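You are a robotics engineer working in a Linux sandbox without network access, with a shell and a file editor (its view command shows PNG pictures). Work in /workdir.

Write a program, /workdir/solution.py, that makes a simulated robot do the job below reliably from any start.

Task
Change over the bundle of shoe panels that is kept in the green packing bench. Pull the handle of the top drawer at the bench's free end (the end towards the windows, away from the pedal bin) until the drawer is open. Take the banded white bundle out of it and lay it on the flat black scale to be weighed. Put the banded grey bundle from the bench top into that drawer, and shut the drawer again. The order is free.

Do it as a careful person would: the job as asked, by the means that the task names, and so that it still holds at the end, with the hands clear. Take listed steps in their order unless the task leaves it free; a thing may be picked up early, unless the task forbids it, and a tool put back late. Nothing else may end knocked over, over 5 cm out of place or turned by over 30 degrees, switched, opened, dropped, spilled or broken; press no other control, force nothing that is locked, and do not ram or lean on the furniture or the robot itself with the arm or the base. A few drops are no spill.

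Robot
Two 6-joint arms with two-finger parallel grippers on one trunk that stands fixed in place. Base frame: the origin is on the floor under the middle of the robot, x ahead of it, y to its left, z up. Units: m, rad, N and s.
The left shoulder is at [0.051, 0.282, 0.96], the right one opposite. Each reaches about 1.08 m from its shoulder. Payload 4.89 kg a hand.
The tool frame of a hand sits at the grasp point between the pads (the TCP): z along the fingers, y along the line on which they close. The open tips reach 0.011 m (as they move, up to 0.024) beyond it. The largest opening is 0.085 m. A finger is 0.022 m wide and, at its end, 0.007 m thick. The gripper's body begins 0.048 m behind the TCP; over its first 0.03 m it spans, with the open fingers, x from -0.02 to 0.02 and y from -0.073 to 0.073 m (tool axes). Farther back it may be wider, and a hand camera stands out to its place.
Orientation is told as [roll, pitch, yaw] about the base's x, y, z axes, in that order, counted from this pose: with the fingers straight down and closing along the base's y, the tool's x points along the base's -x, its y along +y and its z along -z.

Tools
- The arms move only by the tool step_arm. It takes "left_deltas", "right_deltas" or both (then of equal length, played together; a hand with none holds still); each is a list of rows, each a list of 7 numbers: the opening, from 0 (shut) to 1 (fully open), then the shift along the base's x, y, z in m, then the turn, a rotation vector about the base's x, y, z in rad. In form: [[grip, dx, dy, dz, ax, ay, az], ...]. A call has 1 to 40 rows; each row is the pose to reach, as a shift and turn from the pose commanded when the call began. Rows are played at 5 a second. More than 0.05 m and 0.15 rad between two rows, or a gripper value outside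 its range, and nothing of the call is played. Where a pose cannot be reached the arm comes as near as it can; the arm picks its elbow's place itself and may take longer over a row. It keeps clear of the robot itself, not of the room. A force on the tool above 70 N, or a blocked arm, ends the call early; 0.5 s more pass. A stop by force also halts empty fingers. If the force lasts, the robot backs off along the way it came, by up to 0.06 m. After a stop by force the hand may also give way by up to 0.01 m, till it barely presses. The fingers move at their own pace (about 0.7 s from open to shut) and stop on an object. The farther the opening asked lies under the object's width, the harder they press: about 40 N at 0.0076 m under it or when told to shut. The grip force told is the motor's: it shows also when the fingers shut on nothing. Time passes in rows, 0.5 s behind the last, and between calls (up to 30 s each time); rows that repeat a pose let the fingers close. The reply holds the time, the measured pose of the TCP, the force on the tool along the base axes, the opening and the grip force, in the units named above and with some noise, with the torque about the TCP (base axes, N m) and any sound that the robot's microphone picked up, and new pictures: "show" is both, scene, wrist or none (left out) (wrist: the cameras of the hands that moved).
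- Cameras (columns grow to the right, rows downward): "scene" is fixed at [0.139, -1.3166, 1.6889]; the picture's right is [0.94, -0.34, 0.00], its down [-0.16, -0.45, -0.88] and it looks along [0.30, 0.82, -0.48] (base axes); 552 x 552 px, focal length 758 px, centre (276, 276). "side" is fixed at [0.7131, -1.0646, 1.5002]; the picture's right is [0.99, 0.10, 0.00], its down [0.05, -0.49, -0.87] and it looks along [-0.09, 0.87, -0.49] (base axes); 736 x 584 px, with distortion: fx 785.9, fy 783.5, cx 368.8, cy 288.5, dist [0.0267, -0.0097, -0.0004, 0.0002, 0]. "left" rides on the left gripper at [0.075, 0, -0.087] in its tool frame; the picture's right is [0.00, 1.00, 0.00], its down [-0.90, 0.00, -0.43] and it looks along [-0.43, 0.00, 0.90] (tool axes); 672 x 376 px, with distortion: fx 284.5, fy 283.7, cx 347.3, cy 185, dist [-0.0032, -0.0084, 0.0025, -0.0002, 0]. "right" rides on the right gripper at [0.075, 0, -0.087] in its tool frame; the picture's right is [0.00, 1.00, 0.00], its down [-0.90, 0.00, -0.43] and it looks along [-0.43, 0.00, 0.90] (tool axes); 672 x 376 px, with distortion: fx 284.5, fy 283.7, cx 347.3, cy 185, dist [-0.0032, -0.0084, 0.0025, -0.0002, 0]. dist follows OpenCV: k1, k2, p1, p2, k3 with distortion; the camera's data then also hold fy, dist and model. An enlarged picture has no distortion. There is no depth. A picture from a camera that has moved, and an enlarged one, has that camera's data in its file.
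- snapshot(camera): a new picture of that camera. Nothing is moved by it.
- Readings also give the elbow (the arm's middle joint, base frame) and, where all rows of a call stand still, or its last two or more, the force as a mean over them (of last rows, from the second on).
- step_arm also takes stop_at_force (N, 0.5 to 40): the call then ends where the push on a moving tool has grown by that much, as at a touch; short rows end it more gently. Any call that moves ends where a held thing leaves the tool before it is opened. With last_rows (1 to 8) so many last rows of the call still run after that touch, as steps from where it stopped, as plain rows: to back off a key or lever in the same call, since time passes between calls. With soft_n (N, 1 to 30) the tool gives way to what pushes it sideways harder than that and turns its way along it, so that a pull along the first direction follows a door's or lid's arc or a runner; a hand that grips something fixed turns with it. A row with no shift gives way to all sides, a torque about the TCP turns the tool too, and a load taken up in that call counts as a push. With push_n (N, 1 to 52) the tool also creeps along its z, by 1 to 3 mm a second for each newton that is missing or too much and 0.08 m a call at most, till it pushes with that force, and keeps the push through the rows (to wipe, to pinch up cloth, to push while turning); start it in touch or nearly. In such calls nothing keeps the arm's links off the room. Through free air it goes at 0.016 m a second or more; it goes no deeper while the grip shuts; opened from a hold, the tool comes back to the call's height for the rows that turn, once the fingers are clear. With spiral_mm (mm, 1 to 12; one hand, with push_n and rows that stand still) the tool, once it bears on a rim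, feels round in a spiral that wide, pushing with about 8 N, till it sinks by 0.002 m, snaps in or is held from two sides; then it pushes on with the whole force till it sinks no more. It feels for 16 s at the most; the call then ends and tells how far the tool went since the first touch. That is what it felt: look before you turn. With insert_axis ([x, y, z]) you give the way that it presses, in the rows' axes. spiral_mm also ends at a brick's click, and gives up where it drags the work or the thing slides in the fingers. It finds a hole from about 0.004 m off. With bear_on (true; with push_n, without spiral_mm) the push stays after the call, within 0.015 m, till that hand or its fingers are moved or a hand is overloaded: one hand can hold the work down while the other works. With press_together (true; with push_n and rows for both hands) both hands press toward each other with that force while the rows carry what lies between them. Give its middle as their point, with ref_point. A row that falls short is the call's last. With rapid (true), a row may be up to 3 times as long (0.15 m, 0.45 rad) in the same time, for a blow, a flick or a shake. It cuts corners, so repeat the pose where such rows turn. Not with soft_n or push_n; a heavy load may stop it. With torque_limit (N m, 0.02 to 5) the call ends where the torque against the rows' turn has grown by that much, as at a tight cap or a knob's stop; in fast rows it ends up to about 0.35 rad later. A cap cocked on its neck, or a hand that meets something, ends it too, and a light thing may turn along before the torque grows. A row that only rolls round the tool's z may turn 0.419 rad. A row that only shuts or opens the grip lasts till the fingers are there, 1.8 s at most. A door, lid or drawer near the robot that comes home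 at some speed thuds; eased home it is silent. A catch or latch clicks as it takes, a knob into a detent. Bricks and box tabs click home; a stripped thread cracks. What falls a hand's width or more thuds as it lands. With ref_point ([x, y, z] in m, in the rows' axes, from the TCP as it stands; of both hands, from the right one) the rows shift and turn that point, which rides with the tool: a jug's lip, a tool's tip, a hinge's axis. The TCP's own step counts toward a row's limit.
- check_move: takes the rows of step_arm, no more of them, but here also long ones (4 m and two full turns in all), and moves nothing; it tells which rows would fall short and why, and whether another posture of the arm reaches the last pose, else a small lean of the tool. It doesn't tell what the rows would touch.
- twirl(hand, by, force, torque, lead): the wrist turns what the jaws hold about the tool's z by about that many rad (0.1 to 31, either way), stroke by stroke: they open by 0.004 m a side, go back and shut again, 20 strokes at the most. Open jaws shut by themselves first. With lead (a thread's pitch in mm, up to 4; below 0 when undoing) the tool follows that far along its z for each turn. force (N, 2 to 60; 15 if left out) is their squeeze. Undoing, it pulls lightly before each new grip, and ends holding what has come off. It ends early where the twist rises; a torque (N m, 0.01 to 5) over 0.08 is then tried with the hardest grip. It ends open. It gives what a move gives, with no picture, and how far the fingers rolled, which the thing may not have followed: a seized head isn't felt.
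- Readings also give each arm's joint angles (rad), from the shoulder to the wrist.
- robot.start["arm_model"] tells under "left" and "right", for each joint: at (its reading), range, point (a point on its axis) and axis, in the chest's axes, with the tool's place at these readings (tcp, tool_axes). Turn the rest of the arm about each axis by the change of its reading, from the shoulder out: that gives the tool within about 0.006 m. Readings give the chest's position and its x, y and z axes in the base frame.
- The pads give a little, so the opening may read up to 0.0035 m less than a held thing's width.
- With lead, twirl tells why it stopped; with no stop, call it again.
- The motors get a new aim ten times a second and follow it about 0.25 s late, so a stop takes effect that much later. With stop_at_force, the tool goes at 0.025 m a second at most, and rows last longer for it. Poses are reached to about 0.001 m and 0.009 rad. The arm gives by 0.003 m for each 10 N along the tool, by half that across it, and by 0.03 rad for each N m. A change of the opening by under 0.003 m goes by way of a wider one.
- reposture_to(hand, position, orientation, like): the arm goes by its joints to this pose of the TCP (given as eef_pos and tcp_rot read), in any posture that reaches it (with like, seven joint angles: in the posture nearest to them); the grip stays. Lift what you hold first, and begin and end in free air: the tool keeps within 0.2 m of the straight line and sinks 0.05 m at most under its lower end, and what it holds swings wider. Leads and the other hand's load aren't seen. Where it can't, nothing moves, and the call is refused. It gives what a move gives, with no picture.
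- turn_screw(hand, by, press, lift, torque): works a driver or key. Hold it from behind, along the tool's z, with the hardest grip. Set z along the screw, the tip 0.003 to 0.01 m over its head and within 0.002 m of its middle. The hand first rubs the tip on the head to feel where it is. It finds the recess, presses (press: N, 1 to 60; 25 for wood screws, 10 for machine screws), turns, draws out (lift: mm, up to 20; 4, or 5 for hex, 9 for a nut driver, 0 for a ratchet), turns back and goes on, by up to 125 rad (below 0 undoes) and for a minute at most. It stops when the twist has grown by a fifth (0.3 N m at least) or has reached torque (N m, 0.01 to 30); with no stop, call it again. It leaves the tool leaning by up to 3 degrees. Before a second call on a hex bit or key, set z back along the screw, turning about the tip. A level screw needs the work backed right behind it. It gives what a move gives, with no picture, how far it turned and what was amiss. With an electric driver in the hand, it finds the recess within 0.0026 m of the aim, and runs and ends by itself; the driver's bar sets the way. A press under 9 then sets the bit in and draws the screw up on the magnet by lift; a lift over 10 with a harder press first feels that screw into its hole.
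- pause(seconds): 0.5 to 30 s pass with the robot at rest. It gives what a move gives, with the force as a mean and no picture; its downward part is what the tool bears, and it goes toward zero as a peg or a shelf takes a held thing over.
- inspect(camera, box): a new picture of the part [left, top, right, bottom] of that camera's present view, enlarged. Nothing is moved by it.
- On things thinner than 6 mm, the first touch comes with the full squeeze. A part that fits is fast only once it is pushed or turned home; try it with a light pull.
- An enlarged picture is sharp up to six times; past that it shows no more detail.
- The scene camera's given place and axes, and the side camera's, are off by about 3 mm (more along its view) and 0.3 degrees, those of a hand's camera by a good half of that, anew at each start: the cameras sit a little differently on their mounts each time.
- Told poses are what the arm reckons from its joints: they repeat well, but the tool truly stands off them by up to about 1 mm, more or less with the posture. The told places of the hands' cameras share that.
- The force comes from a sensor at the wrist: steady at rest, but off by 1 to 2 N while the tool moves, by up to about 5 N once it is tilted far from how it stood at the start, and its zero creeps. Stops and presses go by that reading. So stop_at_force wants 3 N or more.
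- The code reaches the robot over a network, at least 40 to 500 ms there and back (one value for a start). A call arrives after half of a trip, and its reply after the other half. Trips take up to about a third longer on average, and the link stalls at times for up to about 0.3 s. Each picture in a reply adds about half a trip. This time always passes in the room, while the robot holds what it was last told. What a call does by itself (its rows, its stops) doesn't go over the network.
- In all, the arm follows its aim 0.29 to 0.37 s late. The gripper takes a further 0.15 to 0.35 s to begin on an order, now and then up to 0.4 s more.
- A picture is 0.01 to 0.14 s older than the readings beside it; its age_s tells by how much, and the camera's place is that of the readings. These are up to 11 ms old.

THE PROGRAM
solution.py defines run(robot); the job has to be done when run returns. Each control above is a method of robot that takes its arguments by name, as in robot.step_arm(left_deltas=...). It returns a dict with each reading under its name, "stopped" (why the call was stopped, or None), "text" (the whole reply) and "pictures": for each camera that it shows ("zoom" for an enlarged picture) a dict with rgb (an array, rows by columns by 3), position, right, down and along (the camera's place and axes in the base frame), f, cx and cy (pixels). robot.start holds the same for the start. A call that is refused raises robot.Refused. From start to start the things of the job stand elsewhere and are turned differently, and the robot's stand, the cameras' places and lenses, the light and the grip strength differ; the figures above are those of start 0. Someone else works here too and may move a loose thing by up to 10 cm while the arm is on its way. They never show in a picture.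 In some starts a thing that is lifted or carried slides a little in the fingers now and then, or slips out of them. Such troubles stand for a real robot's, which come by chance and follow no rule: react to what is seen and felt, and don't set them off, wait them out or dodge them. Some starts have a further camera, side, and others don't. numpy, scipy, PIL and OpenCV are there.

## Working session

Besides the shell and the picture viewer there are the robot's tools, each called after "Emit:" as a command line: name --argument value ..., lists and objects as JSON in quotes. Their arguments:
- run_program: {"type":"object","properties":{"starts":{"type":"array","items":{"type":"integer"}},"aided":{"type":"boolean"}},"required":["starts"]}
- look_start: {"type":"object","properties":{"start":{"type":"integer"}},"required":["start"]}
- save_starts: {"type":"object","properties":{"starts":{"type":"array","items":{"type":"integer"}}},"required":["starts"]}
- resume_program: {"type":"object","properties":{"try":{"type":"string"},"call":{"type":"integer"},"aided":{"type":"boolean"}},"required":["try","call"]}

Start 0 reads:
clock: 0.0
left_eef_pos: [0.4974, 0.2583, 1.1002]
left_tcp_rot: [0.0, 0.0, 0.0]
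left_wrist_force: [0.0, 0.0, 0.0]
left_moment: [0.0, 0.0, 0.0]
left_width: 0.0851
left_finger_force: 0.0
left_joint angles: [0.063, -0.103, 0.0, 1.777, 1.674, 1.571, 0.063]
left_elbow: [0.016, 0.416, 1.3831]
right_eef_pos: [0.5794, -0.1684, 1.1235]
right_tcp_rot: [0.0, 0.0, 0.0]
right_wrist_force: [0.0, 0.0, 0.0]
right_moment: [0.0, 0.0, 0.0]
right_width: 0.0851
right_finger_force: 0.0
right_joint angles: [0.216, 0.164, 0.0, 1.442, 1.606, 1.571, 0.216]
right_elbow: [0.1259, -0.398, 1.379]
chest position: [0.0, -0.0001, 0.9601]
chest axes: [[1.0, -0.0002, 0.0], [0.0002, 1.0, 0.0], [0.0, 0.0, 1.0]]
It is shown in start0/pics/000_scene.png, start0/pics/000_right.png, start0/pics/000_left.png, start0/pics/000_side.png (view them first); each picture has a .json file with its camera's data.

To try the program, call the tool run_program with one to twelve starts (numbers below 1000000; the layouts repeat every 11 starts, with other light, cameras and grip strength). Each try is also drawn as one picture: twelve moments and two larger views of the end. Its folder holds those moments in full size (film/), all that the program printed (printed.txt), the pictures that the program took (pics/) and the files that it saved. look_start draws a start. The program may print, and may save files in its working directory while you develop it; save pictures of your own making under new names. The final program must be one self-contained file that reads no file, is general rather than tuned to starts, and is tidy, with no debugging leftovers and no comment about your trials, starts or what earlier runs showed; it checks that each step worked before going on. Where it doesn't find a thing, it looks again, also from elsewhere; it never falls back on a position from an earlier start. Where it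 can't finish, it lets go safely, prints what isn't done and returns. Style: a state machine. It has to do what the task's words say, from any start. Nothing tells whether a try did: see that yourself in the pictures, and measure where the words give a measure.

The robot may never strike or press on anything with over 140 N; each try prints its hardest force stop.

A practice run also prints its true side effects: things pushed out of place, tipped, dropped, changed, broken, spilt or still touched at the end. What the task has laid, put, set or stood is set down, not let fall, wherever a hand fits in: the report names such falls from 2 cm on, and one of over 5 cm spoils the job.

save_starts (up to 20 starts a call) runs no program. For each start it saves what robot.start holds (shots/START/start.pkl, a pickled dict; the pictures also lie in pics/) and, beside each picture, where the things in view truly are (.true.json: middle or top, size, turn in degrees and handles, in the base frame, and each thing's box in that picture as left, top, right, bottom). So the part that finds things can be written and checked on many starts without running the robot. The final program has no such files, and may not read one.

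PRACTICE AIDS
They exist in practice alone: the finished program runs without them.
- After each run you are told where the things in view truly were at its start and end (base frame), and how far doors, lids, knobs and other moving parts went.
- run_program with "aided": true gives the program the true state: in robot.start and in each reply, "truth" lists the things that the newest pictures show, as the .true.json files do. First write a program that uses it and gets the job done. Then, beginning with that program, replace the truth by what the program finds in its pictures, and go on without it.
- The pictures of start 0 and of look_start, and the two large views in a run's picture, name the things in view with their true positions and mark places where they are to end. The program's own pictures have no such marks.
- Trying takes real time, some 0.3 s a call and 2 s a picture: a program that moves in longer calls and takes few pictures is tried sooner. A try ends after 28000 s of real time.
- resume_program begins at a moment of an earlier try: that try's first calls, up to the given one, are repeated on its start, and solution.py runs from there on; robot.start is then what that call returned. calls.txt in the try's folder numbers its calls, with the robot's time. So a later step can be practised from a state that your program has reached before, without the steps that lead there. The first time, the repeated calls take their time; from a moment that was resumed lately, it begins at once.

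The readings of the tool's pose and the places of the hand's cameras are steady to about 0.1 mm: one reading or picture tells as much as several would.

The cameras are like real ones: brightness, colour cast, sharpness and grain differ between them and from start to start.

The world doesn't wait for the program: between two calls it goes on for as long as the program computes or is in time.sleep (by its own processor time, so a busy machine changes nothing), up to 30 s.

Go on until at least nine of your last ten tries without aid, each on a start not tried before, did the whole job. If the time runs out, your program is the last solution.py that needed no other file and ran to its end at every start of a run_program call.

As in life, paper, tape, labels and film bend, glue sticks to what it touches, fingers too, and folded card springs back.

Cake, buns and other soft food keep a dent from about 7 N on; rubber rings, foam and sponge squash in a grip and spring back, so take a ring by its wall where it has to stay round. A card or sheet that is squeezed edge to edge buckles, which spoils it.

```bash
cd /workdir; ls -laR . | head -50; cat start0/pics/*.json; nproc; free -g; python3 -c "import cv2,scipy,numpy,sys;print(cv2.__version__,scipy.__version__,numpy.__version__,sys.version)"
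```

```text
.:
total 16
drwxr-xr-x  4 agent agent 4096 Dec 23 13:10 .
drwxr-xr-x 22 root  root  4096 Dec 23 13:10 ..
drwxr-xr-x  2 agent agent 4096 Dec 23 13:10 pics
drwxr-xr-x  3 agent agent 4096 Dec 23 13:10 start0

./pics:
total 8
drwxr-xr-x 2 agent agent 4096 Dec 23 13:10 .
drwxr-xr-x 4 agent agent 4096 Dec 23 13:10 ..

./start0:
total 12
drwxr-xr-x 3 agent agent 4096 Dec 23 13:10 .
drwxr-xr-x 4 agent agent 4096 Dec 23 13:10 ..
drwxr-xr-x 2 agent agent 4096 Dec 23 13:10 pics

./start0/pics:
total 1508
drwxr-xr-x 2 agent agent   4096 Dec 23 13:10 .
drwxr-xr-x 3 agent agent   4096 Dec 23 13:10 ..
-rw-r--r-- 1 agent agent    275 Jan  1  1970 000_left.json
-rw-r--r-- 1 agent agent 343311 Jan  1  1970 000_left.png
-rw-r--r-- 1 agent agent    275 Jan  1  1970 000_right.json
-rw-r--r-- 1 agent agent 289247 Jan  1  1970 000_right.png
-rw-r--r-- 1 agent agent    198 Jan  1  1970 000_scene.json
-rw-r--r-- 1 agent agent 352115 Jan  1  1970 000_scene.png
-rw-r--r-- 1 agent agent    275 Jan  1  1970 000_side.json
-rw-r--r-- 1 agent agent 528393 Jan  1  1970 000_side.png
{"position": [0.4233, 0.2593, 1.1873], "right": [0.0004, 1.0, 0.0003], "down": [0.9031, -0.0006, 0.4295], "along": [0.4295, 0.0002, -0.9031], "f": 284.5, "cx": 347.3, "cy": 185.0, "fy": 283.7, "dist": [-0.0032, -0.0084, 0.0025, -0.0002, 0], "model": "radial", "age_s": 0.076}{"position": [0.5039, -0.1677, 1.2107], "right": [0.001, 1.0, 0.0007], "down": [0.9027, -0.0011, 0.4302], "along": [0.4302, 0.0001, -0.9027], "f": 284.5, "cx": 347.3, "cy": 185.0, "fy": 283.7, "dist": [-0.0032, -0.0084, 0.0025, -0.0002, 0], "model": "radial", "age_s": 0.073}{"position": [0.139, -1.3166, 1.6889], "right": [0.9398, -0.3416, 0.0], "down": [-0.1644, -0.4521, -0.8767], "along": [0.2995, 0.8239, -0.4811], "f": 758.3, "cx": 276.0, "cy":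 276.0, "age_s": 0.087}{"position": [0.7131, -1.0646, 1.5002], "right": [0.9947, 0.1024, 0.0], "down": [0.05, -0.4861, -0.8725], "along": [-0.0893, 0.8679, -0.4886], "f": 785.9, "cx": 368.8, "cy": 288.5, "fy": 783.5, "dist": [0.0267, -0.0097, -0.0004, 0.0002, 0], "model": "radial", "age_s": 0.093}2
               total        used        free      shared  buff/cache   available
Mem:               3           0           3           0           0           3
Swap:              0           0           0
4.12.0 1.16.1 2.3.5 3.13.15 (main, Aug  5 2026, 12:25:43) [GCC 15.3.0]
```

View /workdir/start0/pics/000_scene.png

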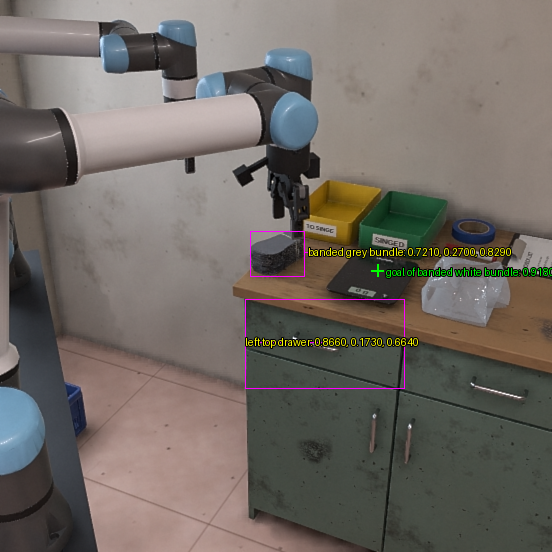

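View /workdir/start0/pics/000_right.png

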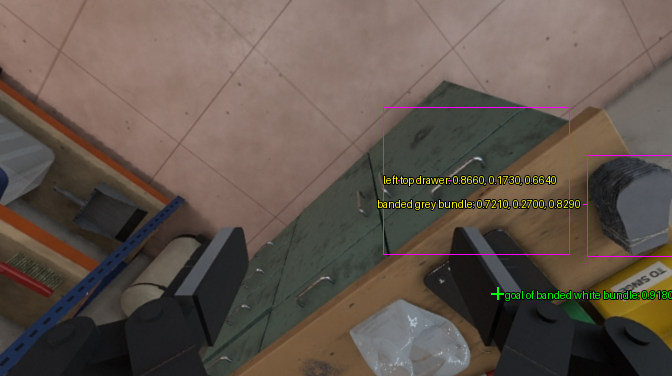

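View /workdir/start0/pics/000_left.png

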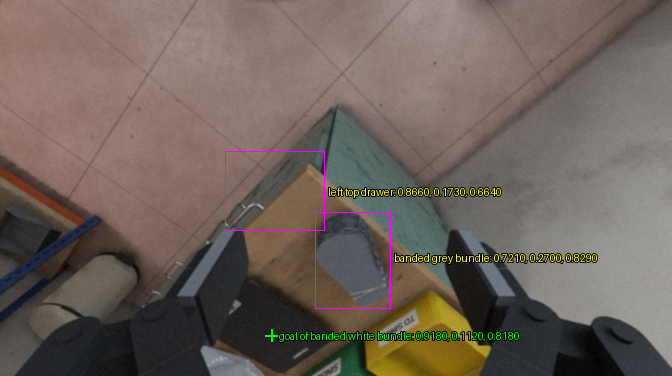

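View /workdir/start0/pics/000_side.png

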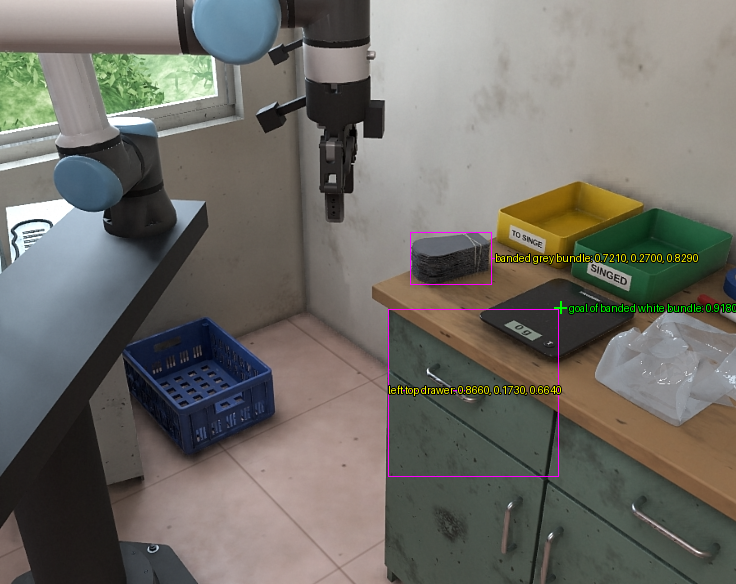

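Emit:
save_starts --starts '[0,1,2,3,4,5,6,7,8,9,10,11,12,13,14,15,16,17,18,19]'

```text
shots/0: start.pkl, pics/000_scene.true.json, pics/000_right.true.json, pics/000_left.true.json, pics/000_side.true.json
shots/1: start.pkl, pics/000_scene.true.json, pics/000_right.true.json, pics/000_left.true.json, pics/000_side.true.json
shots/2: start.pkl, pics/000_scene.true.json, pics/000_right.true.json, pics/000_left.true.json, pics/000_side.true.json
shots/3: start.pkl, pics/000_scene.true.json, pics/000_right.true.json, pics/000_left.true.json, pics/000_side.true.json
shots/4: start.pkl, pics/000_scene.true.json, pics/000_right.true.json, pics/000_left.true.json, pics/000_side.true.json
shots/5: start.pkl, pics/000_scene.true.json, pics/000_right.true.json, pics/000_left.true.json, pics/000_side.true.json
shots/6: start.pkl, pics/000_scene.true.json, pics/000_right.true.json, pics/000_left.true.json, pics/000_side.true.json
shots/7: start.pkl, pics/000_scene.true.json, pics/000_right.true.json, pics/000_left.true.json, pics/000_side.true.json
shots/8: start.pkl, pics/000_scene.true.json, pics/000_right.true.json, pics/000_left.true.json, pics/000_side.true.json
shots/9: start.pkl, pics/000_scene.true.json, pics/000_right.true.json, pics/000_left.true.json, pics/000_side.true.json
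shots/10: start.pkl, pics/000_scene.true.json, pics/000_right.true.json, pics/000_left.true.json, pics/000_side.true.json
shots/11: start.pkl, pics/000_scene.true.json, pics/000_right.true.json, pics/000_left.true.json, pics/000_side.true.json
shots/12: start.pkl, pics/000_scene.true.json, pics/000_right.true.json, pics/000_left.true.json, pics/000_side.true.json
shots/13: start.pkl, pics/000_scene.true.json, pics/000_right.true.json, pics/000_left.true.json, pics/000_side.true.json
shots/14: start.pkl, pics/000_scene.true.json, pics/000_right.true.json, pics/000_left.true.json, pics/000_side.true.json
shots/15: start.pkl, pics/000_scene.true.json, pics/000_right.true.json, pics/000_left.true.json, pics/000_side.true.json
shots/16: start.pkl, pics/000_scene.true.json, pics/000_right.true.json, pics/000_left.true.json, pics/000_side.true.json
shots/17: start.pkl, pics/000_scene.true.json, pics/000_right.true.json, pics/000_left.true.json, pics/000_side.true.json
shots/18: start.pkl, pics/000_scene.true.json, pics/000_right.true.json, pics/000_left.true.json, pics/000_side.true.json
shots/19: start.pkl, pics/000_scene.true.json, pics/000_right.true.json, pics/000_left.true.json, pics/000_side.true.json
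```

```bash
cd /workdir; ls shots/0/pics; for f in shots/0/pics/*.true.json; do echo $f; cat $f; echo; done; python3 -c "
import pickle,numpy as np
d=pickle.load(open('shots/0/start.pkl','rb'))
for k,v in d.items():
    if k=='pictures':
        for c,p in v.items(): print(c,{a:(b.shape if a=='rgb' else b) for a,b in p.items()})
    else: print(k,':',repr(v))
"
```

```text
000_left.json
000_left.png
000_left.true.json
000_right.json
000_right.png
000_right.true.json
000_scene.json
000_scene.png
000_scene.true.json
000_side.json
000_side.png
000_side.true.json
shots/0/pics/000_left.true.json
{"time_s": 0.0, "things": [{"name": "left top drawer", "centre": [0.866, 0.173, 0.664], "handles": [[0.729, 0.036, 0.698]], "moves": "slides", "axis": [-0.71, -0.71, 0.0], "now": 0.0, "shut_open": [0.0, 0.33], "box": [225, 151, 324, 230]}, {"name": "kitchen scale pan", "top": [0.918, 0.112, 0.818], "size": [0.146, 0.14], "yaw": -45.0}, {"name": "banded grey bundle", "centre": [0.721, 0.27, 0.829], "size": [0.076, 0.141, 0.058], "yaw": 116.0, "tilt": 0, "foot_top_z": [0.8, 0.858], "box": [315, 212, 390, 308]}]}
shots/0/pics/000_right.true.json
{"time_s": 0.0, "things": [{"name": "left top drawer", "centre": [0.866, 0.173, 0.664], "handles": [[0.729, 0.036, 0.698]], "moves": "slides", "axis": [-0.71, -0.71, 0.0], "now": 0.0, "shut_open": [0.0, 0.33], "box": [383, 107, 569, 254]}, {"name": "kitchen scale pan", "top": [0.918, 0.112, 0.818], "size": [0.146, 0.14], "yaw": -45.0}, {"name": "banded grey bundle", "centre": [0.721, 0.27, 0.829], "size": [0.076, 0.141, 0.058], "yaw": 116.0, "tilt": 0, "foot_top_z": [0.8, 0.858], "box": [587, 155, 675, 256]}]}
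shots/0/pics/000_scene.true.json
{"time_s": 0.0, "things": [{"name": "left top drawer", "centre": [0.866, 0.173, 0.664], "handles": [[0.729, 0.036, 0.698]], "moves": "slides", "axis": [-0.71, -0.71, 0.0], "now": 0.0, "shut_open": [0.0, 0.33], "box": [245, 299, 404, 388]}, {"name": "kitchen scale pan", "top": [0.918, 0.112, 0.818], "size": [0.146, 0.14], "yaw": -45.0}, {"name": "banded grey bundle", "centre": [0.721, 0.27, 0.829], "size": [0.076, 0.141, 0.058], "yaw": 116.0, "tilt": 0, "foot_top_z": [0.8, 0.858], "box": [250, 231, 304, 276]}]}
shots/0/pics/000_side.true.json
{"time_s": 0.0, "things": [{"name": "left top drawer", "centre": [0.866, 0.173, 0.664], "handles": [[0.729, 0.036, 0.698]], "moves": "slides", "axis": [-0.71, -0.71, 0.0], "now": 0.0, "shut_open": [0.0, 0.33], "box": [388, 309, 558, 476]}, {"name": "kitchen scale pan", "top": [0.918, 0.112, 0.818], "size": [0.146, 0.14], "yaw": -45.0}, {"name": "banded grey bundle", "centre": [0.721, 0.27, 0.829], "size": [0.076, 0.141, 0.058], "yaw": 116.0, "tilt": 0, "foot_top_z": [0.8, 0.858], "box": [410, 232, 491, 284]}]}
stopped : None
text : 'clock: 0.0\nleft_eef_pos: [0.4974, 0.2583, 1.1002]\nleft_tcp_rot: [0.0, 0.0, 0.0]\nleft_wrist_force: [0.0, 0.0, 0.0]\nleft_moment: [0.0, 0.0, 0.0]\nleft_width: 0.0851\nleft_finger_force: 0.0\nleft_joint angles: [0.063, -0.103, 0.0, 1.777, 1.674, 1.571, 0.063]\nleft_elbow: [0.016, 0.416, 1.3831]\nright_eef_pos: [0.5794, -0.1684, 1.1235]\nright_tcp_rot: [0.0, 0.0, 0.0]\nright_wrist_force: [0.0, 0.0, 0.0]\nright_moment: [0.0, 0.0, 0.0]\nright_width: 0.0851\nright_finger_force: 0.0\nright_joint angles: [0.216, 0.164, 0.0, 1.442, 1.606, 1.571, 0.216]\nright_elbow: [0.1259, -0.398, 1.379]\nchest position: [0.0, -0.0001, 0.9601]\nchest axes: [[1.0, -0.0002, 0.0], [0.0002, 1.0, 0.0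], [0.0, 0.0, 1.0]]'
clock : 0.0
left_eef_pos : [0.4974, 0.2583, 1.1002]
left_tcp_rot : [0.0, 0.0, 0.0]
left_wrist_force : [0.0, 0.0, 0.0]
left_moment : [0.0, 0.0, 0.0]
left_width : 0.0851
left_finger_force : 0.0
left_joint angles : [0.063, -0.103, 0.0, 1.777, 1.674, 1.571, 0.063]
left_elbow : [0.016, 0.416, 1.3831]
right_eef_pos : [0.5794, -0.1684, 1.1235]
right_tcp_rot : [0.0, 0.0, 0.0]
right_wrist_force : [0.0, 0.0, 0.0]
right_moment : [0.0, 0.0, 0.0]
right_width : 0.0851
right_finger_force : 0.0
right_joint angles : [0.216, 0.164, 0.0, 1.442, 1.606, 1.571, 0.216]
right_elbow : [0.1259, -0.398, 1.379]
chest position : [0.0, -0.0001, 0.9601]
chest axes : [[1.0, -0.0002, 0.0], [0.0002, 1.0, 0.0], [0.0, 0.0, 1.0]]
scene {'position': array([ 0.139 , -1.3166,  1.6889]), 'right': array([ 0.9398, -0.3416,  0.    ]), 'down': array([-0.1644, -0.4521, -0.8767]), 'along': array([ 0.2995,  0.8239, -0.4811]), 'f': 758.3, 'cx': 276.0, 'cy': 276.0, 'age_s': 0.087, 'rgb': (552, 552, 3)}
right {'position': array([ 0.5039, -0.1677,  1.2107]), 'right': array([1.e-03, 1.e+00, 7.e-04]), 'down': array([ 0.9027, -0.0011,  0.4302]), 'along': array([ 4.302e-01,  1.000e-04, -9.027e-01]), 'f': 284.5, 'cx': 347.3, 'cy': 185.0, 'fy': 283.7, 'dist': array([-0.0032, -0.0084,  0.0025, -0.0002,  0.    ]), 'model': 'radial', 'age_s': 0.073, 'rgb': (376, 672, 3)}
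left {'position': array([0.4233, 0.2593, 1.1873]), 'right': array([4.e-04, 1.e+00, 3.e-04]), 'down': array([ 9.031e-01, -6.000e-04,  4.295e-01]), 'along': array([ 4.295e-01,  2.000e-04, -9.031e-01]), 'f': 284.5, 'cx': 347.3, 'cy': 185.0, 'fy': 283.7, 'dist': array([-0.0032, -0.0084,  0.0025, -0.0002,  0.    ]), 'model': 'radial', 'age_s': 0.076, 'rgb': (376, 672, 3)}
side {'position': array([ 0.7131, -1.0646,  1.5002]), 'right': array([0.9947, 0.1024, 0.    ]), 'down': array([ 0.05  , -0.4861, -0.8725]), 'along': array([-0.0893,  0.8679, -0.4886]), 'f': 785.9, 'cx': 368.8, 'cy': 288.5, 'fy': 783.5, 'dist': array([ 0.0267, -0.0097, -0.0004,  0.0002,  0.    ]), 'model': 'radial', 'age_s': 0.093, 'rgb': (584, 736, 3)}
arm_model : {'left': {'at': [0.06231, -0.10228, 0.0, 1.7764, 1.67377, 1.57062, 0.06231], 'range': [[-2.96706, 2.96706], [-1.65806, 1.95477], [0.0, 0.0], [0.03491, 2.86234], [-1.15192, 4.76475], [-2.96706, 2.96706], [-3.05433, 3.05433]], 'point': [[0.06, 0.42, 0.0], [0.0514, 0.2823, 0.0], [0.0514, 0.2823, 0.0], [0.0163, 0.4157, 0.4228], [0.4054, 0.3915, 0.3823], [0.3975, 0.2647, 0.3823], [0.4973, 0.2585, 0.2823]], 'axis': [[0.0, 0.0, -1.0], [0.0622, 0.9981, 0.0], [0.0, 0.0, 0.0], [0.0622, 0.9981, 0.0], [-0.0622, -0.9981, 0.0], [0.9981, -0.0622, -0.0005], [0.0005, 0.0002, 1.0]], 'slides': [False, False, False, False, False, False, False], 'tcp': [0.4972, 0.2585, 0.1402], 'tool_axes': [[-1.0, -0.0001, 0.0005], [-0.0001, 1.0, -0.0002], [-0.0005, -0.0002, -1.0]]}, 'right': {'at': [0.21677, 0.16424, 0.0, 1.44147, 1.60605, 1.5708, 0.21712], 'range': [[-2.96706, 2.96706], [-1.65806, 1.95477], [0.0, 0.0], [0.03491, 2.86234], [-1.15192, 4.76475], [-2.96706, 2.96706], [-3.05433, 3.05433]], 'point': [[0.06, -0.42, 0.0], [0.0303, -0.2852, 0.0], [0.0303, -0.2852, 0.0], [0.1264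, -0.3982, 0.4193], [0.509, -0.3139, 0.4056], [0.4816, -0.1899, 0.4056], [0.5793, -0.1684, 0.3056]], 'axis': [[0.0, 0.0, 1.0], [-0.2151, 0.9766, 0.0], [0.0, 0.0, 0.0], [-0.2151, 0.9766, 0.0], [0.2151, -0.9766, 0.0], [-0.9766, -0.2151, -0.0002], [0.0002, 0.0001, -1.0]], 'slides': [False, False, False, False, False, False, False], 'tcp': [0.5793, -0.1684, 0.1635], 'tool_axes': [[-1.0, 0.0003, -0.0002], [0.0003, 1.0, 0.0001], [0.0002, 0.0001, -1.0]]}}
```

```bash
cd /workdir; cat > summ.py <<'E'
import pickle,json,glob,numpy as np,sys
from PIL import Image, ImageDraw
for s in range(20):
    d=pickle.load(open(f'shots/{s}/start.pkl','rb'))
    T={}
    for f in glob.glob(f'shots/{s}/pics/*.true.json'):
        for t in json.load(open(f))['things']:
            t.pop('box',None);T[t['name']]=t
    print('==',s,d['left_eef_pos'],d['right_eef_pos'],d['chest position'],{c:(p['rgb'].shape[:2],p['f']) for c,p in d['pictures'].items()})
    print('    ',{c:(p['position'].round(2).tolist(),p['along'].round(2).tolist()) for c,p in d['pictures'].items() if c in('scene','side')})
    for t in T.values(): print('    ',list(t.values()))
E
python3 summ.py
cat > mont.py <<'E'
import sys
from PIL import Image, ImageDraw
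def mont(files,out,cols,w,labels=None):
    ims=[Image.open(f).convert('RGB') if isinstance(f,str) else Image.fromarray(f) for f in files]
    ims=[i.resize((w,int(i.height*w/i.width)),Image.LANCZOS) for i in ims]
    h=max(i.height for i in ims)
    M=Image.new('RGB',(cols*w,h*((len(ims)+cols-1)//cols)))
    for k,i in enumerate(ims):
        l=labels[k] if labels else (files[k] if isinstance(files[k],str) else str(k))
        ImageDraw.Draw(i).text((3,3),str(l)[-40:],fill=(255,255,0))
        M.paste(i,((k%cols)*w,(k//cols)*h))
    M.save(out)
if __name__=='__main__':
    mont(sys.argv[4:],sys.argv[1],int(sys.argv[2]),int(sys.argv[3]))
E
mkdir -p v; python3 mont.py v/sc.png 4 460 $(for s in 0 1 2 3 4 5 6 7 8 9 10 11; do echo shots/$s/pics/000_scene.png; done); python3 mont.py v/sd.png 4 480 $(for s in 0 1 2 3 4 5 6 7 8 9 10 11; do echo shots/$s/pics/000_side.png; done);python3 mont.py v/l.png 3 620 $(for s in 0 1 2 3 4 5 6 7 8 9 10 11; do echo shots/$s/pics/000_left.png; done); python3 mont.py v/r.png 3 620 $(for s in 0 1 2 3 4 5 6 7 8 9 10 11; do echo shots/$s/pics/000_right.png; done)
```

```text
== 0 [0.4974, 0.2583, 1.1002] [0.5794, -0.1684, 1.1235] [0.0, -0.0001, 0.9601] {'scene': ((552, 552), 758.3), 'right': ((376, 672), 284.5), 'left': ((376, 672), 284.5), 'side': ((584, 736), 785.9)}
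     {'scene': ([0.14, -1.32, 1.69], [0.3, 0.82, -0.48]), 'side': ([0.71, -1.06, 1.5], [-0.09, 0.87, -0.49])}
     ['left top drawer', [0.866, 0.173, 0.664], [[0.729, 0.036, 0.698]], 'slides', [-0.71, -0.71, 0.0], 0.0, [0.0, 0.33]]
     ['kitchen scale pan', [0.918, 0.112, 0.818], [0.146, 0.14], -45.0]
     ['banded grey bundle', [0.721, 0.27, 0.829], [0.076, 0.141, 0.058], 116.0, 0, [0.8, 0.858]]
== 1 [0.5018, 0.2501, 1.1292] [0.5973, -0.1902, 1.1366] [0.0, -0.0, 0.9599] {'scene': ((552, 552), 758.3), 'right': ((376, 672), 284.5), 'left': ((376, 672), 284.5), 'side': ((584, 736), 785.9)}
     {'scene': ([0.64, -0.79, 1.86], [-0.05, 0.66, -0.75]), 'side': ([1.12, -0.37, 1.6], [-0.53, 0.48, -0.7])}
     ['left top drawer', [0.831, 0.208, 0.664], [[0.694, 0.071, 0.698]], 'slides', [-0.71, -0.71, 0.0], 0.0, [0.0, 0.33]]
     ['kitchen scale pan', [0.883, 0.147, 0.818], [0.146, 0.14], -45.0]
     ['banded grey bundle', [0.748, 0.323, 0.829], [0.076, 0.141, 0.058], -163.0, 0, [0.8, 0.858]]
== 2 [0.5786, 0.3126, 1.1386] [0.5367, -0.163, 1.124] [0.0, -0.0001, 0.96] {'scene': ((552, 552), 604.0), 'right': ((376, 672), 284.5), 'left': ((376, 672), 284.5), 'side': ((584, 736), 785.9)}
     {'scene': ([0.91, -0.66, 1.45], [-0.35, 0.76, -0.55]), 'side': ([0.17, -0.84, 1.66], [0.36, 0.68, -0.64])}
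     ['left top drawer', [0.866, 0.173, 0.664], [[0.729, 0.036, 0.698]], 'slides', [-0.71, -0.71, 0.0], 0.0, [0.0, 0.33]]
     ['kitchen scale pan', [0.918, 0.112, 0.818], [0.146, 0.14], -45.0]
     ['banded grey bundle', [0.759, 0.178, 0.829], [0.076, 0.141, 0.058], 123.0, 0, [0.8, 0.858]]
== 3 [0.5429, 0.2722, 1.1279] [0.5746, -0.1652, 1.0971] [-0.0, -0.0003, 0.96] {'scene': ((552, 552), 575.3), 'right': ((376, 672), 284.5), 'left': ((376, 672), 284.5), 'side': ((584, 736), 785.9)}
     {'scene': ([1.06, -0.66, 1.37], [-0.47, 0.75, -0.47]), 'side': ([0.42, -0.7, 1.37], [0.2, 0.82, -0.53])}
     ['left top drawer', [0.866, 0.173, 0.664], [[0.729, 0.036, 0.698]], 'slides', [-0.71, -0.71, 0.0], 0.0, [0.0, 0.33]]
     ['kitchen scale pan', [0.918, 0.112, 0.818], [0.146, 0.14], -45.0]
     ['banded grey bundle', [0.691, 0.157, 0.829], [0.076, 0.141, 0.058], -110.0, 0, [0.8, 0.858]]
     ['kitchen scale tare button', [0.883, -0.001, 0.819], [[0.883, -0.001, 0.821]], 'slides', [0.0, 0.0, -1.0], -0.0, [0.0, 0.002]]
== 4 [0.549, 0.2274, 1.0923] [0.5284, -0.1865, 1.0922] [-0.0, -0.0, 0.96] {'scene': ((552, 552), 758.3), 'right': ((376, 672), 284.5), 'left': ((376, 672), 284.5), 'side': ((584, 736), 785.9)}
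     {'scene': ([0.34, -1.02, 1.48], [0.21, 0.84, -0.5]), 'side': ([1.37, -0.5, 1.84], [-0.56, 0.42, -0.72])}
     ['left top drawer', [0.866, 0.173, 0.664], [[0.729, 0.036, 0.698]], 'slides', [-0.71, -0.71, 0.0], 0.0, [0.0, 0.33]]
     ['kitchen scale pan', [0.918, 0.112, 0.818], [0.146, 0.14], -45.0]
     ['banded grey bundle', [0.801, 0.275, 0.829], [0.076, 0.141, 0.058], -171.0, 0, [0.8, 0.858]]
== 5 [0.6047, 0.2358, 1.0637] [0.6602, -0.2599, 1.0823] [-0.0001, -0.0001, 0.9599] {'scene': ((552, 552), 758.3), 'right': ((376, 672), 284.5), 'left': ((376, 672), 284.5), 'side': ((584, 736), 785.9)}
     {'scene': ([1.12, -0.37, 1.62], [-0.5, 0.41, -0.76]), 'side': ([1.53, -0.76, 2.13], [-0.54, 0.44, -0.72])}
     ['left top drawer', [0.831, 0.138, 0.664], [[0.694, 0.001, 0.698]], 'slides', [-0.71, -0.71, 0.0], 0.0, [0.0, 0.33]]
     ['kitchen scale pan', [0.882, 0.076, 0.818], [0.146, 0.14], -45.0]
     ['banded grey bundle', [0.688, 0.135, 0.829], [0.076, 0.141, 0.058], -29.0, 0, [0.8, 0.858]]
     ['kitchen scale tare button', [0.848, -0.036, 0.819], [[0.848, -0.036, 0.821]], 'slides', [0.0, 0.0, -1.0], -0.0, [0.0, 0.002]]
     ['kitchen scale', [0.87, 0.063, 0.809], [0.17, 0.22, 0.018], -45.0, 0, [0.8, 0.818]]
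     ['yellow tray', [0.926, 0.403, 0.835], [0.26, 0.17, 0.07], 45.0, 0, [0.8, 0.87]]
== 6 [0.5186, 0.2127, 1.1193] [0.597, -0.2479, 1.1097] [0.0, -0.0, 0.9599] {'scene': ((552, 552), 756.1), 'right': ((376, 672), 284.5), 'left': ((376, 672), 284.5), 'side': ((584, 736), 785.9)}
     {'scene': ([0.2, -0.65, 1.36], [0.38, 0.77, -0.52]), 'side': ([0.41, -1.41, 1.73], [0.08, 0.85, -0.53])}
     ['left top drawer', [0.796, 0.173, 0.664], [[0.658, 0.036, 0.698]], 'slides', [-0.71, -0.71, 0.0], 0.0, [0.0, 0.33]]
     ['kitchen scale pan', [0.847, 0.112, 0.818], [0.146, 0.14], -45.0]
     ['banded grey bundle', [0.613, 0.191, 0.829], [0.076, 0.141, 0.058], -83.0, 0, [0.8, 0.858]]
     ['kitchen scale tare button', [0.812, -0.001, 0.819], [[0.812, -0.001, 0.821]], 'slides', [0.0, 0.0, -1.0], -0.0, [0.0, 0.002]]
== 7 [0.5618, 0.2674, 1.0421] [0.5345, -0.1695, 1.0741] [-0.0001, -0.0001, 0.9599] {'scene': ((552, 552), 758.3), 'right': ((376, 672), 284.5), 'left': ((376, 672), 284.5), 'side': ((584, 736), 785.9)}
     {'scene': ([1.03, -0.63, 1.93], [-0.33, 0.53, -0.78]), 'side': ([0.37, -0.81, 1.78], [0.2, 0.68, -0.7])}
     ['left top drawer', [0.866, 0.173, 0.664], [[0.729, 0.036, 0.698]], 'slides', [-0.71, -0.71, 0.0], 0.0, [0.0, 0.33]]
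     ['kitchen scale pan', [0.918, 0.112, 0.818], [0.146, 0.14], -45.0]
     ['banded grey bundle', [0.696, 0.211, 0.829], [0.076, 0.141, 0.058], -94.0, 0, [0.8, 0.858]]
     ['kitchen scale', [0.905, 0.099, 0.809], [0.17, 0.22, 0.018], -45.0, 0, [0.8, 0.818]]
== 8 [0.5012, 0.2504, 1.1149] [0.6145, -0.1097, 1.0466] [0.0001, 0.0001, 0.9601] {'scene': ((552, 552), 554.5), 'right': ((376, 672), 284.5), 'left': ((376, 672), 284.5), 'side': ((584, 736), 785.9)}
     {'scene': ([0.82, -0.67, 1.43], [-0.26, 0.77, -0.58]), 'side': ([0.92, -1.15, 2.02], [-0.2, 0.71, -0.68])}
     ['left top drawer', [0.831, 0.208, 0.664], [[0.694, 0.071, 0.698]], 'slides', [-0.71, -0.71, 0.0], 0.0, [0.0, 0.33]]
     ['kitchen scale pan', [0.883, 0.147, 0.818], [0.146, 0.14], -45.0]
     ['banded grey bundle', [0.758, 0.31, 0.829], [0.076, 0.141, 0.058], 45.0, 0, [0.8, 0.858]]
     ['kitchen scale tare button', [0.848, 0.034, 0.819], [[0.848, 0.034, 0.821]], 'slides', [0.0, 0.0, -1.0], -0.0, [0.0, 0.002]]
     ['kitchen scale', [0.87, 0.134, 0.809], [0.17, 0.22, 0.018], -45.0, 0, [0.8, 0.818]]
== 9 [0.4778, 0.2942, 1.1179] [0.5664, -0.242, 1.051] [-0.0002, -0.0, 0.9599] {'scene': ((552, 552), 758.3), 'right': ((376, 672), 284.5), 'left': ((376, 672), 284.5), 'side': ((584, 736), 665.6)}
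     {'scene': ([0.7, -1.24, 1.88], [-0.04, 0.77, -0.63]), 'side': ([1.11, -0.26, 1.65], [-0.52, 0.34, -0.78])}
     ['left top drawer', [0.902, 0.208, 0.664], [[0.764, 0.071, 0.698]], 'slides', [-0.71, -0.71, 0.0], 0.0, [0.0, 0.33]]
     ['kitchen scale pan', [0.953, 0.147, 0.818], [0.146, 0.14], -45.0]
     ['banded grey bundle', [0.73, 0.195, 0.829], [0.076, 0.141, 0.058], -109.0, 0, [0.8, 0.858]]
== 10 [0.6367, 0.299, 1.0751] [0.5292, -0.1844, 1.1045] [-0.0001, 0.0001, 0.9602] {'scene': ((552, 552), 755.0), 'right': ((376, 672), 284.5), 'left': ((376, 672), 284.5), 'side': ((584, 736), 785.9)}
     {'scene': ([0.24, -0.62, 1.34], [0.47, 0.71, -0.52]), 'side': ([1.17, -0.65, 1.34], [-0.54, 0.69, -0.48])}
     ['left top drawer', [0.902, 0.138, 0.664], [[0.764, 0.001, 0.698]], 'slides', [-0.71, -0.71, 0.0], 0.0, [0.0, 0.33]]
     ['kitchen scale pan', [0.953, 0.076, 0.818], [0.146, 0.14], -45.0]
     ['banded grey bundle', [0.771, 0.157, 0.829], [0.076, 0.141, 0.058], 106.0, 0, [0.8, 0.858]]
== 11 [0.541, 0.2647, 1.0648] [0.6615, -0.2483, 1.0742] [-0.0001, 0.0, 0.96] {'scene': ((552, 552), 745.9), 'right': ((376, 672), 284.5), 'left': ((376, 672), 284.5), 'side': ((584, 736), 785.9)}
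     {'scene': ([0.31, -0.67, 1.34], [0.33, 0.78, -0.54]), 'side': ([1.06, -1.01, 1.5], [-0.35, 0.81, -0.47])}
     ['left top drawer', [0.866, 0.173, 0.664], [[0.729, 0.036, 0.698]], 'slides', [-0.71, -0.71, 0.0], 0.0, [0.0, 0.33]]
     ['kitchen scale pan', [0.918, 0.112, 0.818], [0.146, 0.14], -45.0]
     ['banded grey bundle', [0.721, 0.27, 0.829], [0.076, 0.141, 0.058], 116.0, 0, [0.8, 0.858]]
     ['kitchen scale tare button', [0.883, -0.001, 0.819], [[0.883, -0.001, 0.821]], 'slides', [0.0, 0.0, -1.0], -0.0, [0.0, 0.002]]
== 12 [0.6619, 0.408, 1.1073] [0.5497, -0.1097, 1.0895] [-0.0002, 0.0001, 0.96] {'scene': ((552, 552), 559.4), 'right': ((376, 672), 284.5), 'left': ((376, 672), 284.5), 'side': ((584, 736), 785.9)}
     {'scene': ([0.75, -0.71, 1.4], [-0.2, 0.82, -0.54]), 'side': ([0.26, -1.29, 1.8], [0.2, 0.82, -0.54])}
     ['left top drawer', [0.831, 0.208, 0.664], [[0.694, 0.071, 0.698]], 'slides', [-0.71, -0.71, 0.0], 0.0, [0.0, 0.33]]
     ['kitchen scale pan', [0.883, 0.147, 0.818], [0.146, 0.14], -45.0]
     ['banded grey bundle', [0.748, 0.323, 0.829], [0.076, 0.141, 0.058], -163.0, 0, [0.8, 0.858]]
     ['yellow tray', [0.926, 0.474, 0.835], [0.26, 0.17, 0.07], 45.0, 0, [0.8, 0.87]]
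     ['kitchen scale tare button', [0.848, 0.034, 0.819], [[0.848, 0.034, 0.821]], 'slides', [0.0, 0.0, -1.0], -0.0, [0.0, 0.002]]
== 13 [0.6408, 0.2453, 1.0899] [0.6216, -0.2346, 1.1248] [-0.0001, 0.0001, 0.9599] {'scene': ((552, 552), 700.6), 'right': ((376, 672), 284.5), 'left': ((376, 672), 284.5), 'side': ((584, 736), 785.9)}
     {'scene': ([1.21, -0.35, 1.62], [-0.57, 0.37, -0.73]), 'side': ([0.8, -0.83, 1.85], [-0.15, 0.63, -0.76])}
     ['left top drawer', [0.866, 0.173, 0.664], [[0.729, 0.036, 0.698]], 'slides', [-0.71, -0.71, 0.0], 0.0, [0.0, 0.33]]
     ['kitchen scale pan', [0.918, 0.112, 0.818], [0.146, 0.14], -45.0]
     ['banded grey bundle', [0.759, 0.178, 0.829], [0.076, 0.141, 0.058], 123.0, 0, [0.8, 0.858]]
     ['kitchen scale', [0.905, 0.099, 0.809], [0.17, 0.22, 0.018], -45.0, 0, [0.8, 0.818]]
     ['kitchen scale tare button', [0.883, -0.001, 0.819], [[0.883, -0.001, 0.821]], 'slides', [0.0, 0.0, -1.0], -0.0, [0.0, 0.002]]
== 14 [0.6681, 0.2933, 1.0436] [0.5373, -0.1614, 1.0974] [-0.0001, 0.0, 0.9598] {'scene': ((552, 552), 575.1), 'right': ((376, 672), 284.5), 'left': ((376, 672), 284.5), 'side': ((584, 736), 785.9)}
     {'scene': ([0.97, -0.62, 1.52], [-0.37, 0.68, -0.63]), 'side': ([0.67, -1.23, 2.01], [-0.03, 0.74, -0.67])}
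     ['left top drawer', [0.866, 0.173, 0.664], [[0.729, 0.036, 0.698]], 'slides', [-0.71, -0.71, 0.0], 0.0, [0.0, 0.33]]
     ['kitchen scale pan', [0.918, 0.112, 0.818], [0.146, 0.14], -45.0]
     ['banded grey bundle', [0.691, 0.157, 0.829], [0.076, 0.141, 0.058], -110.0, 0, [0.8, 0.858]]
     ['kitchen scale', [0.905, 0.099, 0.809], [0.17, 0.22, 0.018], -45.0, 0, [0.8, 0.818]]
     ['yellow tray', [0.962, 0.438, 0.835], [0.26, 0.17, 0.07], 45.0, 0, [0.8, 0.87]]
     ['kitchen scale tare button', [0.883, -0.001, 0.819], [[0.883, -0.001, 0.821]], 'slides', [0.0, 0.0, -1.0], -0.0, [0.0, 0.002]]
== 15 [0.5938, 0.2362, 1.1164] [0.6014, -0.1606, 1.0547] [-0.0, -0.0001, 0.9599] {'scene': ((552, 552), 659.5), 'right': ((376, 672), 284.5), 'left': ((376, 672), 284.5), 'side': ((584, 736), 785.9)}
     {'scene': ([1.2, -0.44, 1.55], [-0.58, 0.49, -0.66]), 'side': ([0.7, -0.8, 1.87], [-0.08, 0.63, -0.77])}
     ['left top drawer', [0.866, 0.173, 0.664], [[0.729, 0.036, 0.698]], 'slides', [-0.71, -0.71, 0.0], 0.0, [0.0, 0.33]]
     ['kitchen scale pan', [0.918, 0.112, 0.818], [0.146, 0.14], -45.0]
     ['banded grey bundle', [0.801, 0.275, 0.829], [0.076, 0.141, 0.058], -171.0, 0, [0.8, 0.858]]
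     ['kitchen scale tare button', [0.883, -0.001, 0.819], [[0.883, -0.001, 0.821]], 'slides', [0.0, 0.0, -1.0], -0.0, [0.0, 0.002]]
== 16 [0.5923, 0.2848, 1.0896] [0.5042, -0.2448, 1.1171] [-0.0001, -0.0001, 0.96] {'scene': ((552, 552), 620.3), 'right': ((376, 672), 284.5), 'left': ((376, 672), 284.5), 'side': ((584, 736), 785.9)}
     {'scene': ([1.02, -0.6, 1.49], [-0.47, 0.65, -0.6]), 'side': ([1.31, -1.14, 1.94], [-0.44, 0.68, -0.59])}
     ['left top drawer', [0.831, 0.138, 0.664], [[0.694, 0.001, 0.698]], 'slides', [-0.71, -0.71, 0.0], 0.0, [0.0, 0.33]]
     ['kitchen scale pan', [0.882, 0.076, 0.818], [0.146, 0.14], -45.0]
     ['banded grey bundle', [0.688, 0.135, 0.829], [0.076, 0.141, 0.058], -29.0, 0, [0.8, 0.858]]
     ['yellow tray', [0.926, 0.403, 0.835], [0.26, 0.17, 0.07], 45.0, 0, [0.8, 0.87]]
== 17 [0.6445, 0.3182, 1.0767] [0.5409, -0.2563, 1.0395] [-0.0001, -0.0002, 0.96] {'scene': ((552, 552), 758.3), 'right': ((376, 672), 284.5), 'left': ((376, 672), 284.5), 'side': ((584, 736), 785.9)}
     {'scene': ([0.09, -0.9, 1.57], [0.36, 0.72, -0.59]), 'side': ([1.07, -0.48, 1.55], [-0.51, 0.54, -0.67])}
     ['left top drawer', [0.796, 0.173, 0.664], [[0.658, 0.036, 0.698]], 'slides', [-0.71, -0.71, 0.0], 0.0, [0.0, 0.33]]
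     ['kitchen scale pan', [0.847, 0.112, 0.818], [0.146, 0.14], -45.0]
     ['banded grey bundle', [0.613, 0.191, 0.829], [0.076, 0.141, 0.058], -83.0, 0, [0.8, 0.858]]
     ['yellow tray', [0.891, 0.438, 0.835], [0.26, 0.17, 0.07], 45.0, 0, [0.8, 0.87]]
     ['kitchen scale', [0.834, 0.099, 0.809], [0.17, 0.22, 0.018], -45.0, 0, [0.8, 0.818]]
     ['kitchen scale tare button', [0.812, -0.001, 0.819], [[0.812, -0.001, 0.821]], 'slides', [0.0, 0.0, -1.0], -0.0, [0.0, 0.002]]
== 18 [0.5252, 0.2915, 1.0852] [0.5272, -0.1893, 1.0509] [0.0002, 0.0001, 0.96] {'scene': ((552, 552), 647.6), 'right': ((376, 672), 284.5), 'left': ((376, 672), 284.5), 'side': ((584, 736), 785.9)}
     {'scene': ([0.43, -0.69, 1.35], [0.18, 0.83, -0.52]), 'side': ([1.1, -0.7, 1.82], [-0.4, 0.6, -0.69])}
     ['left top drawer', [0.866, 0.173, 0.664], [[0.729, 0.036, 0.698]], 'slides', [-0.71, -0.71, 0.0], 0.0, [0.0, 0.33]]
     ['kitchen scale pan', [0.918, 0.112, 0.818], [0.146, 0.14], -45.0]
     ['banded grey bundle', [0.696, 0.211, 0.829], [0.076, 0.141, 0.058], -94.0, 0, [0.8, 0.858]]
== 19 [0.4908, 0.2712, 1.1332] [0.5509, -0.1041, 1.1221] [-0.0, -0.0001, 0.96] {'scene': ((552, 552), 558.7), 'right': ((376, 672), 284.5), 'left': ((376, 672), 284.5), 'side': ((584, 736), 785.9)}
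     {'scene': ([0.7, -0.52, 1.62], [-0.12, 0.61, -0.78]), 'side': ([1.16, -0.9, 2.18], [-0.36, 0.59, -0.73])}
     ['left top drawer', [0.831, 0.208, 0.664], [[0.694, 0.071, 0.698]], 'slides', [-0.71, -0.71, 0.0], 0.0, [0.0, 0.33]]
     ['kitchen scale pan', [0.883, 0.147, 0.818], [0.146, 0.14], -45.0]
     ['banded grey bundle', [0.758, 0.31, 0.829], [0.076, 0.141, 0.058], 45.0, 0, [0.8, 0.858]]
     ['kitchen scale tare button', [0.848, 0.034, 0.819], [[0.848, 0.034, 0.821]], 'slides', [0.0, 0.0, -1.0], -0.0, [0.0, 0.002]]
```

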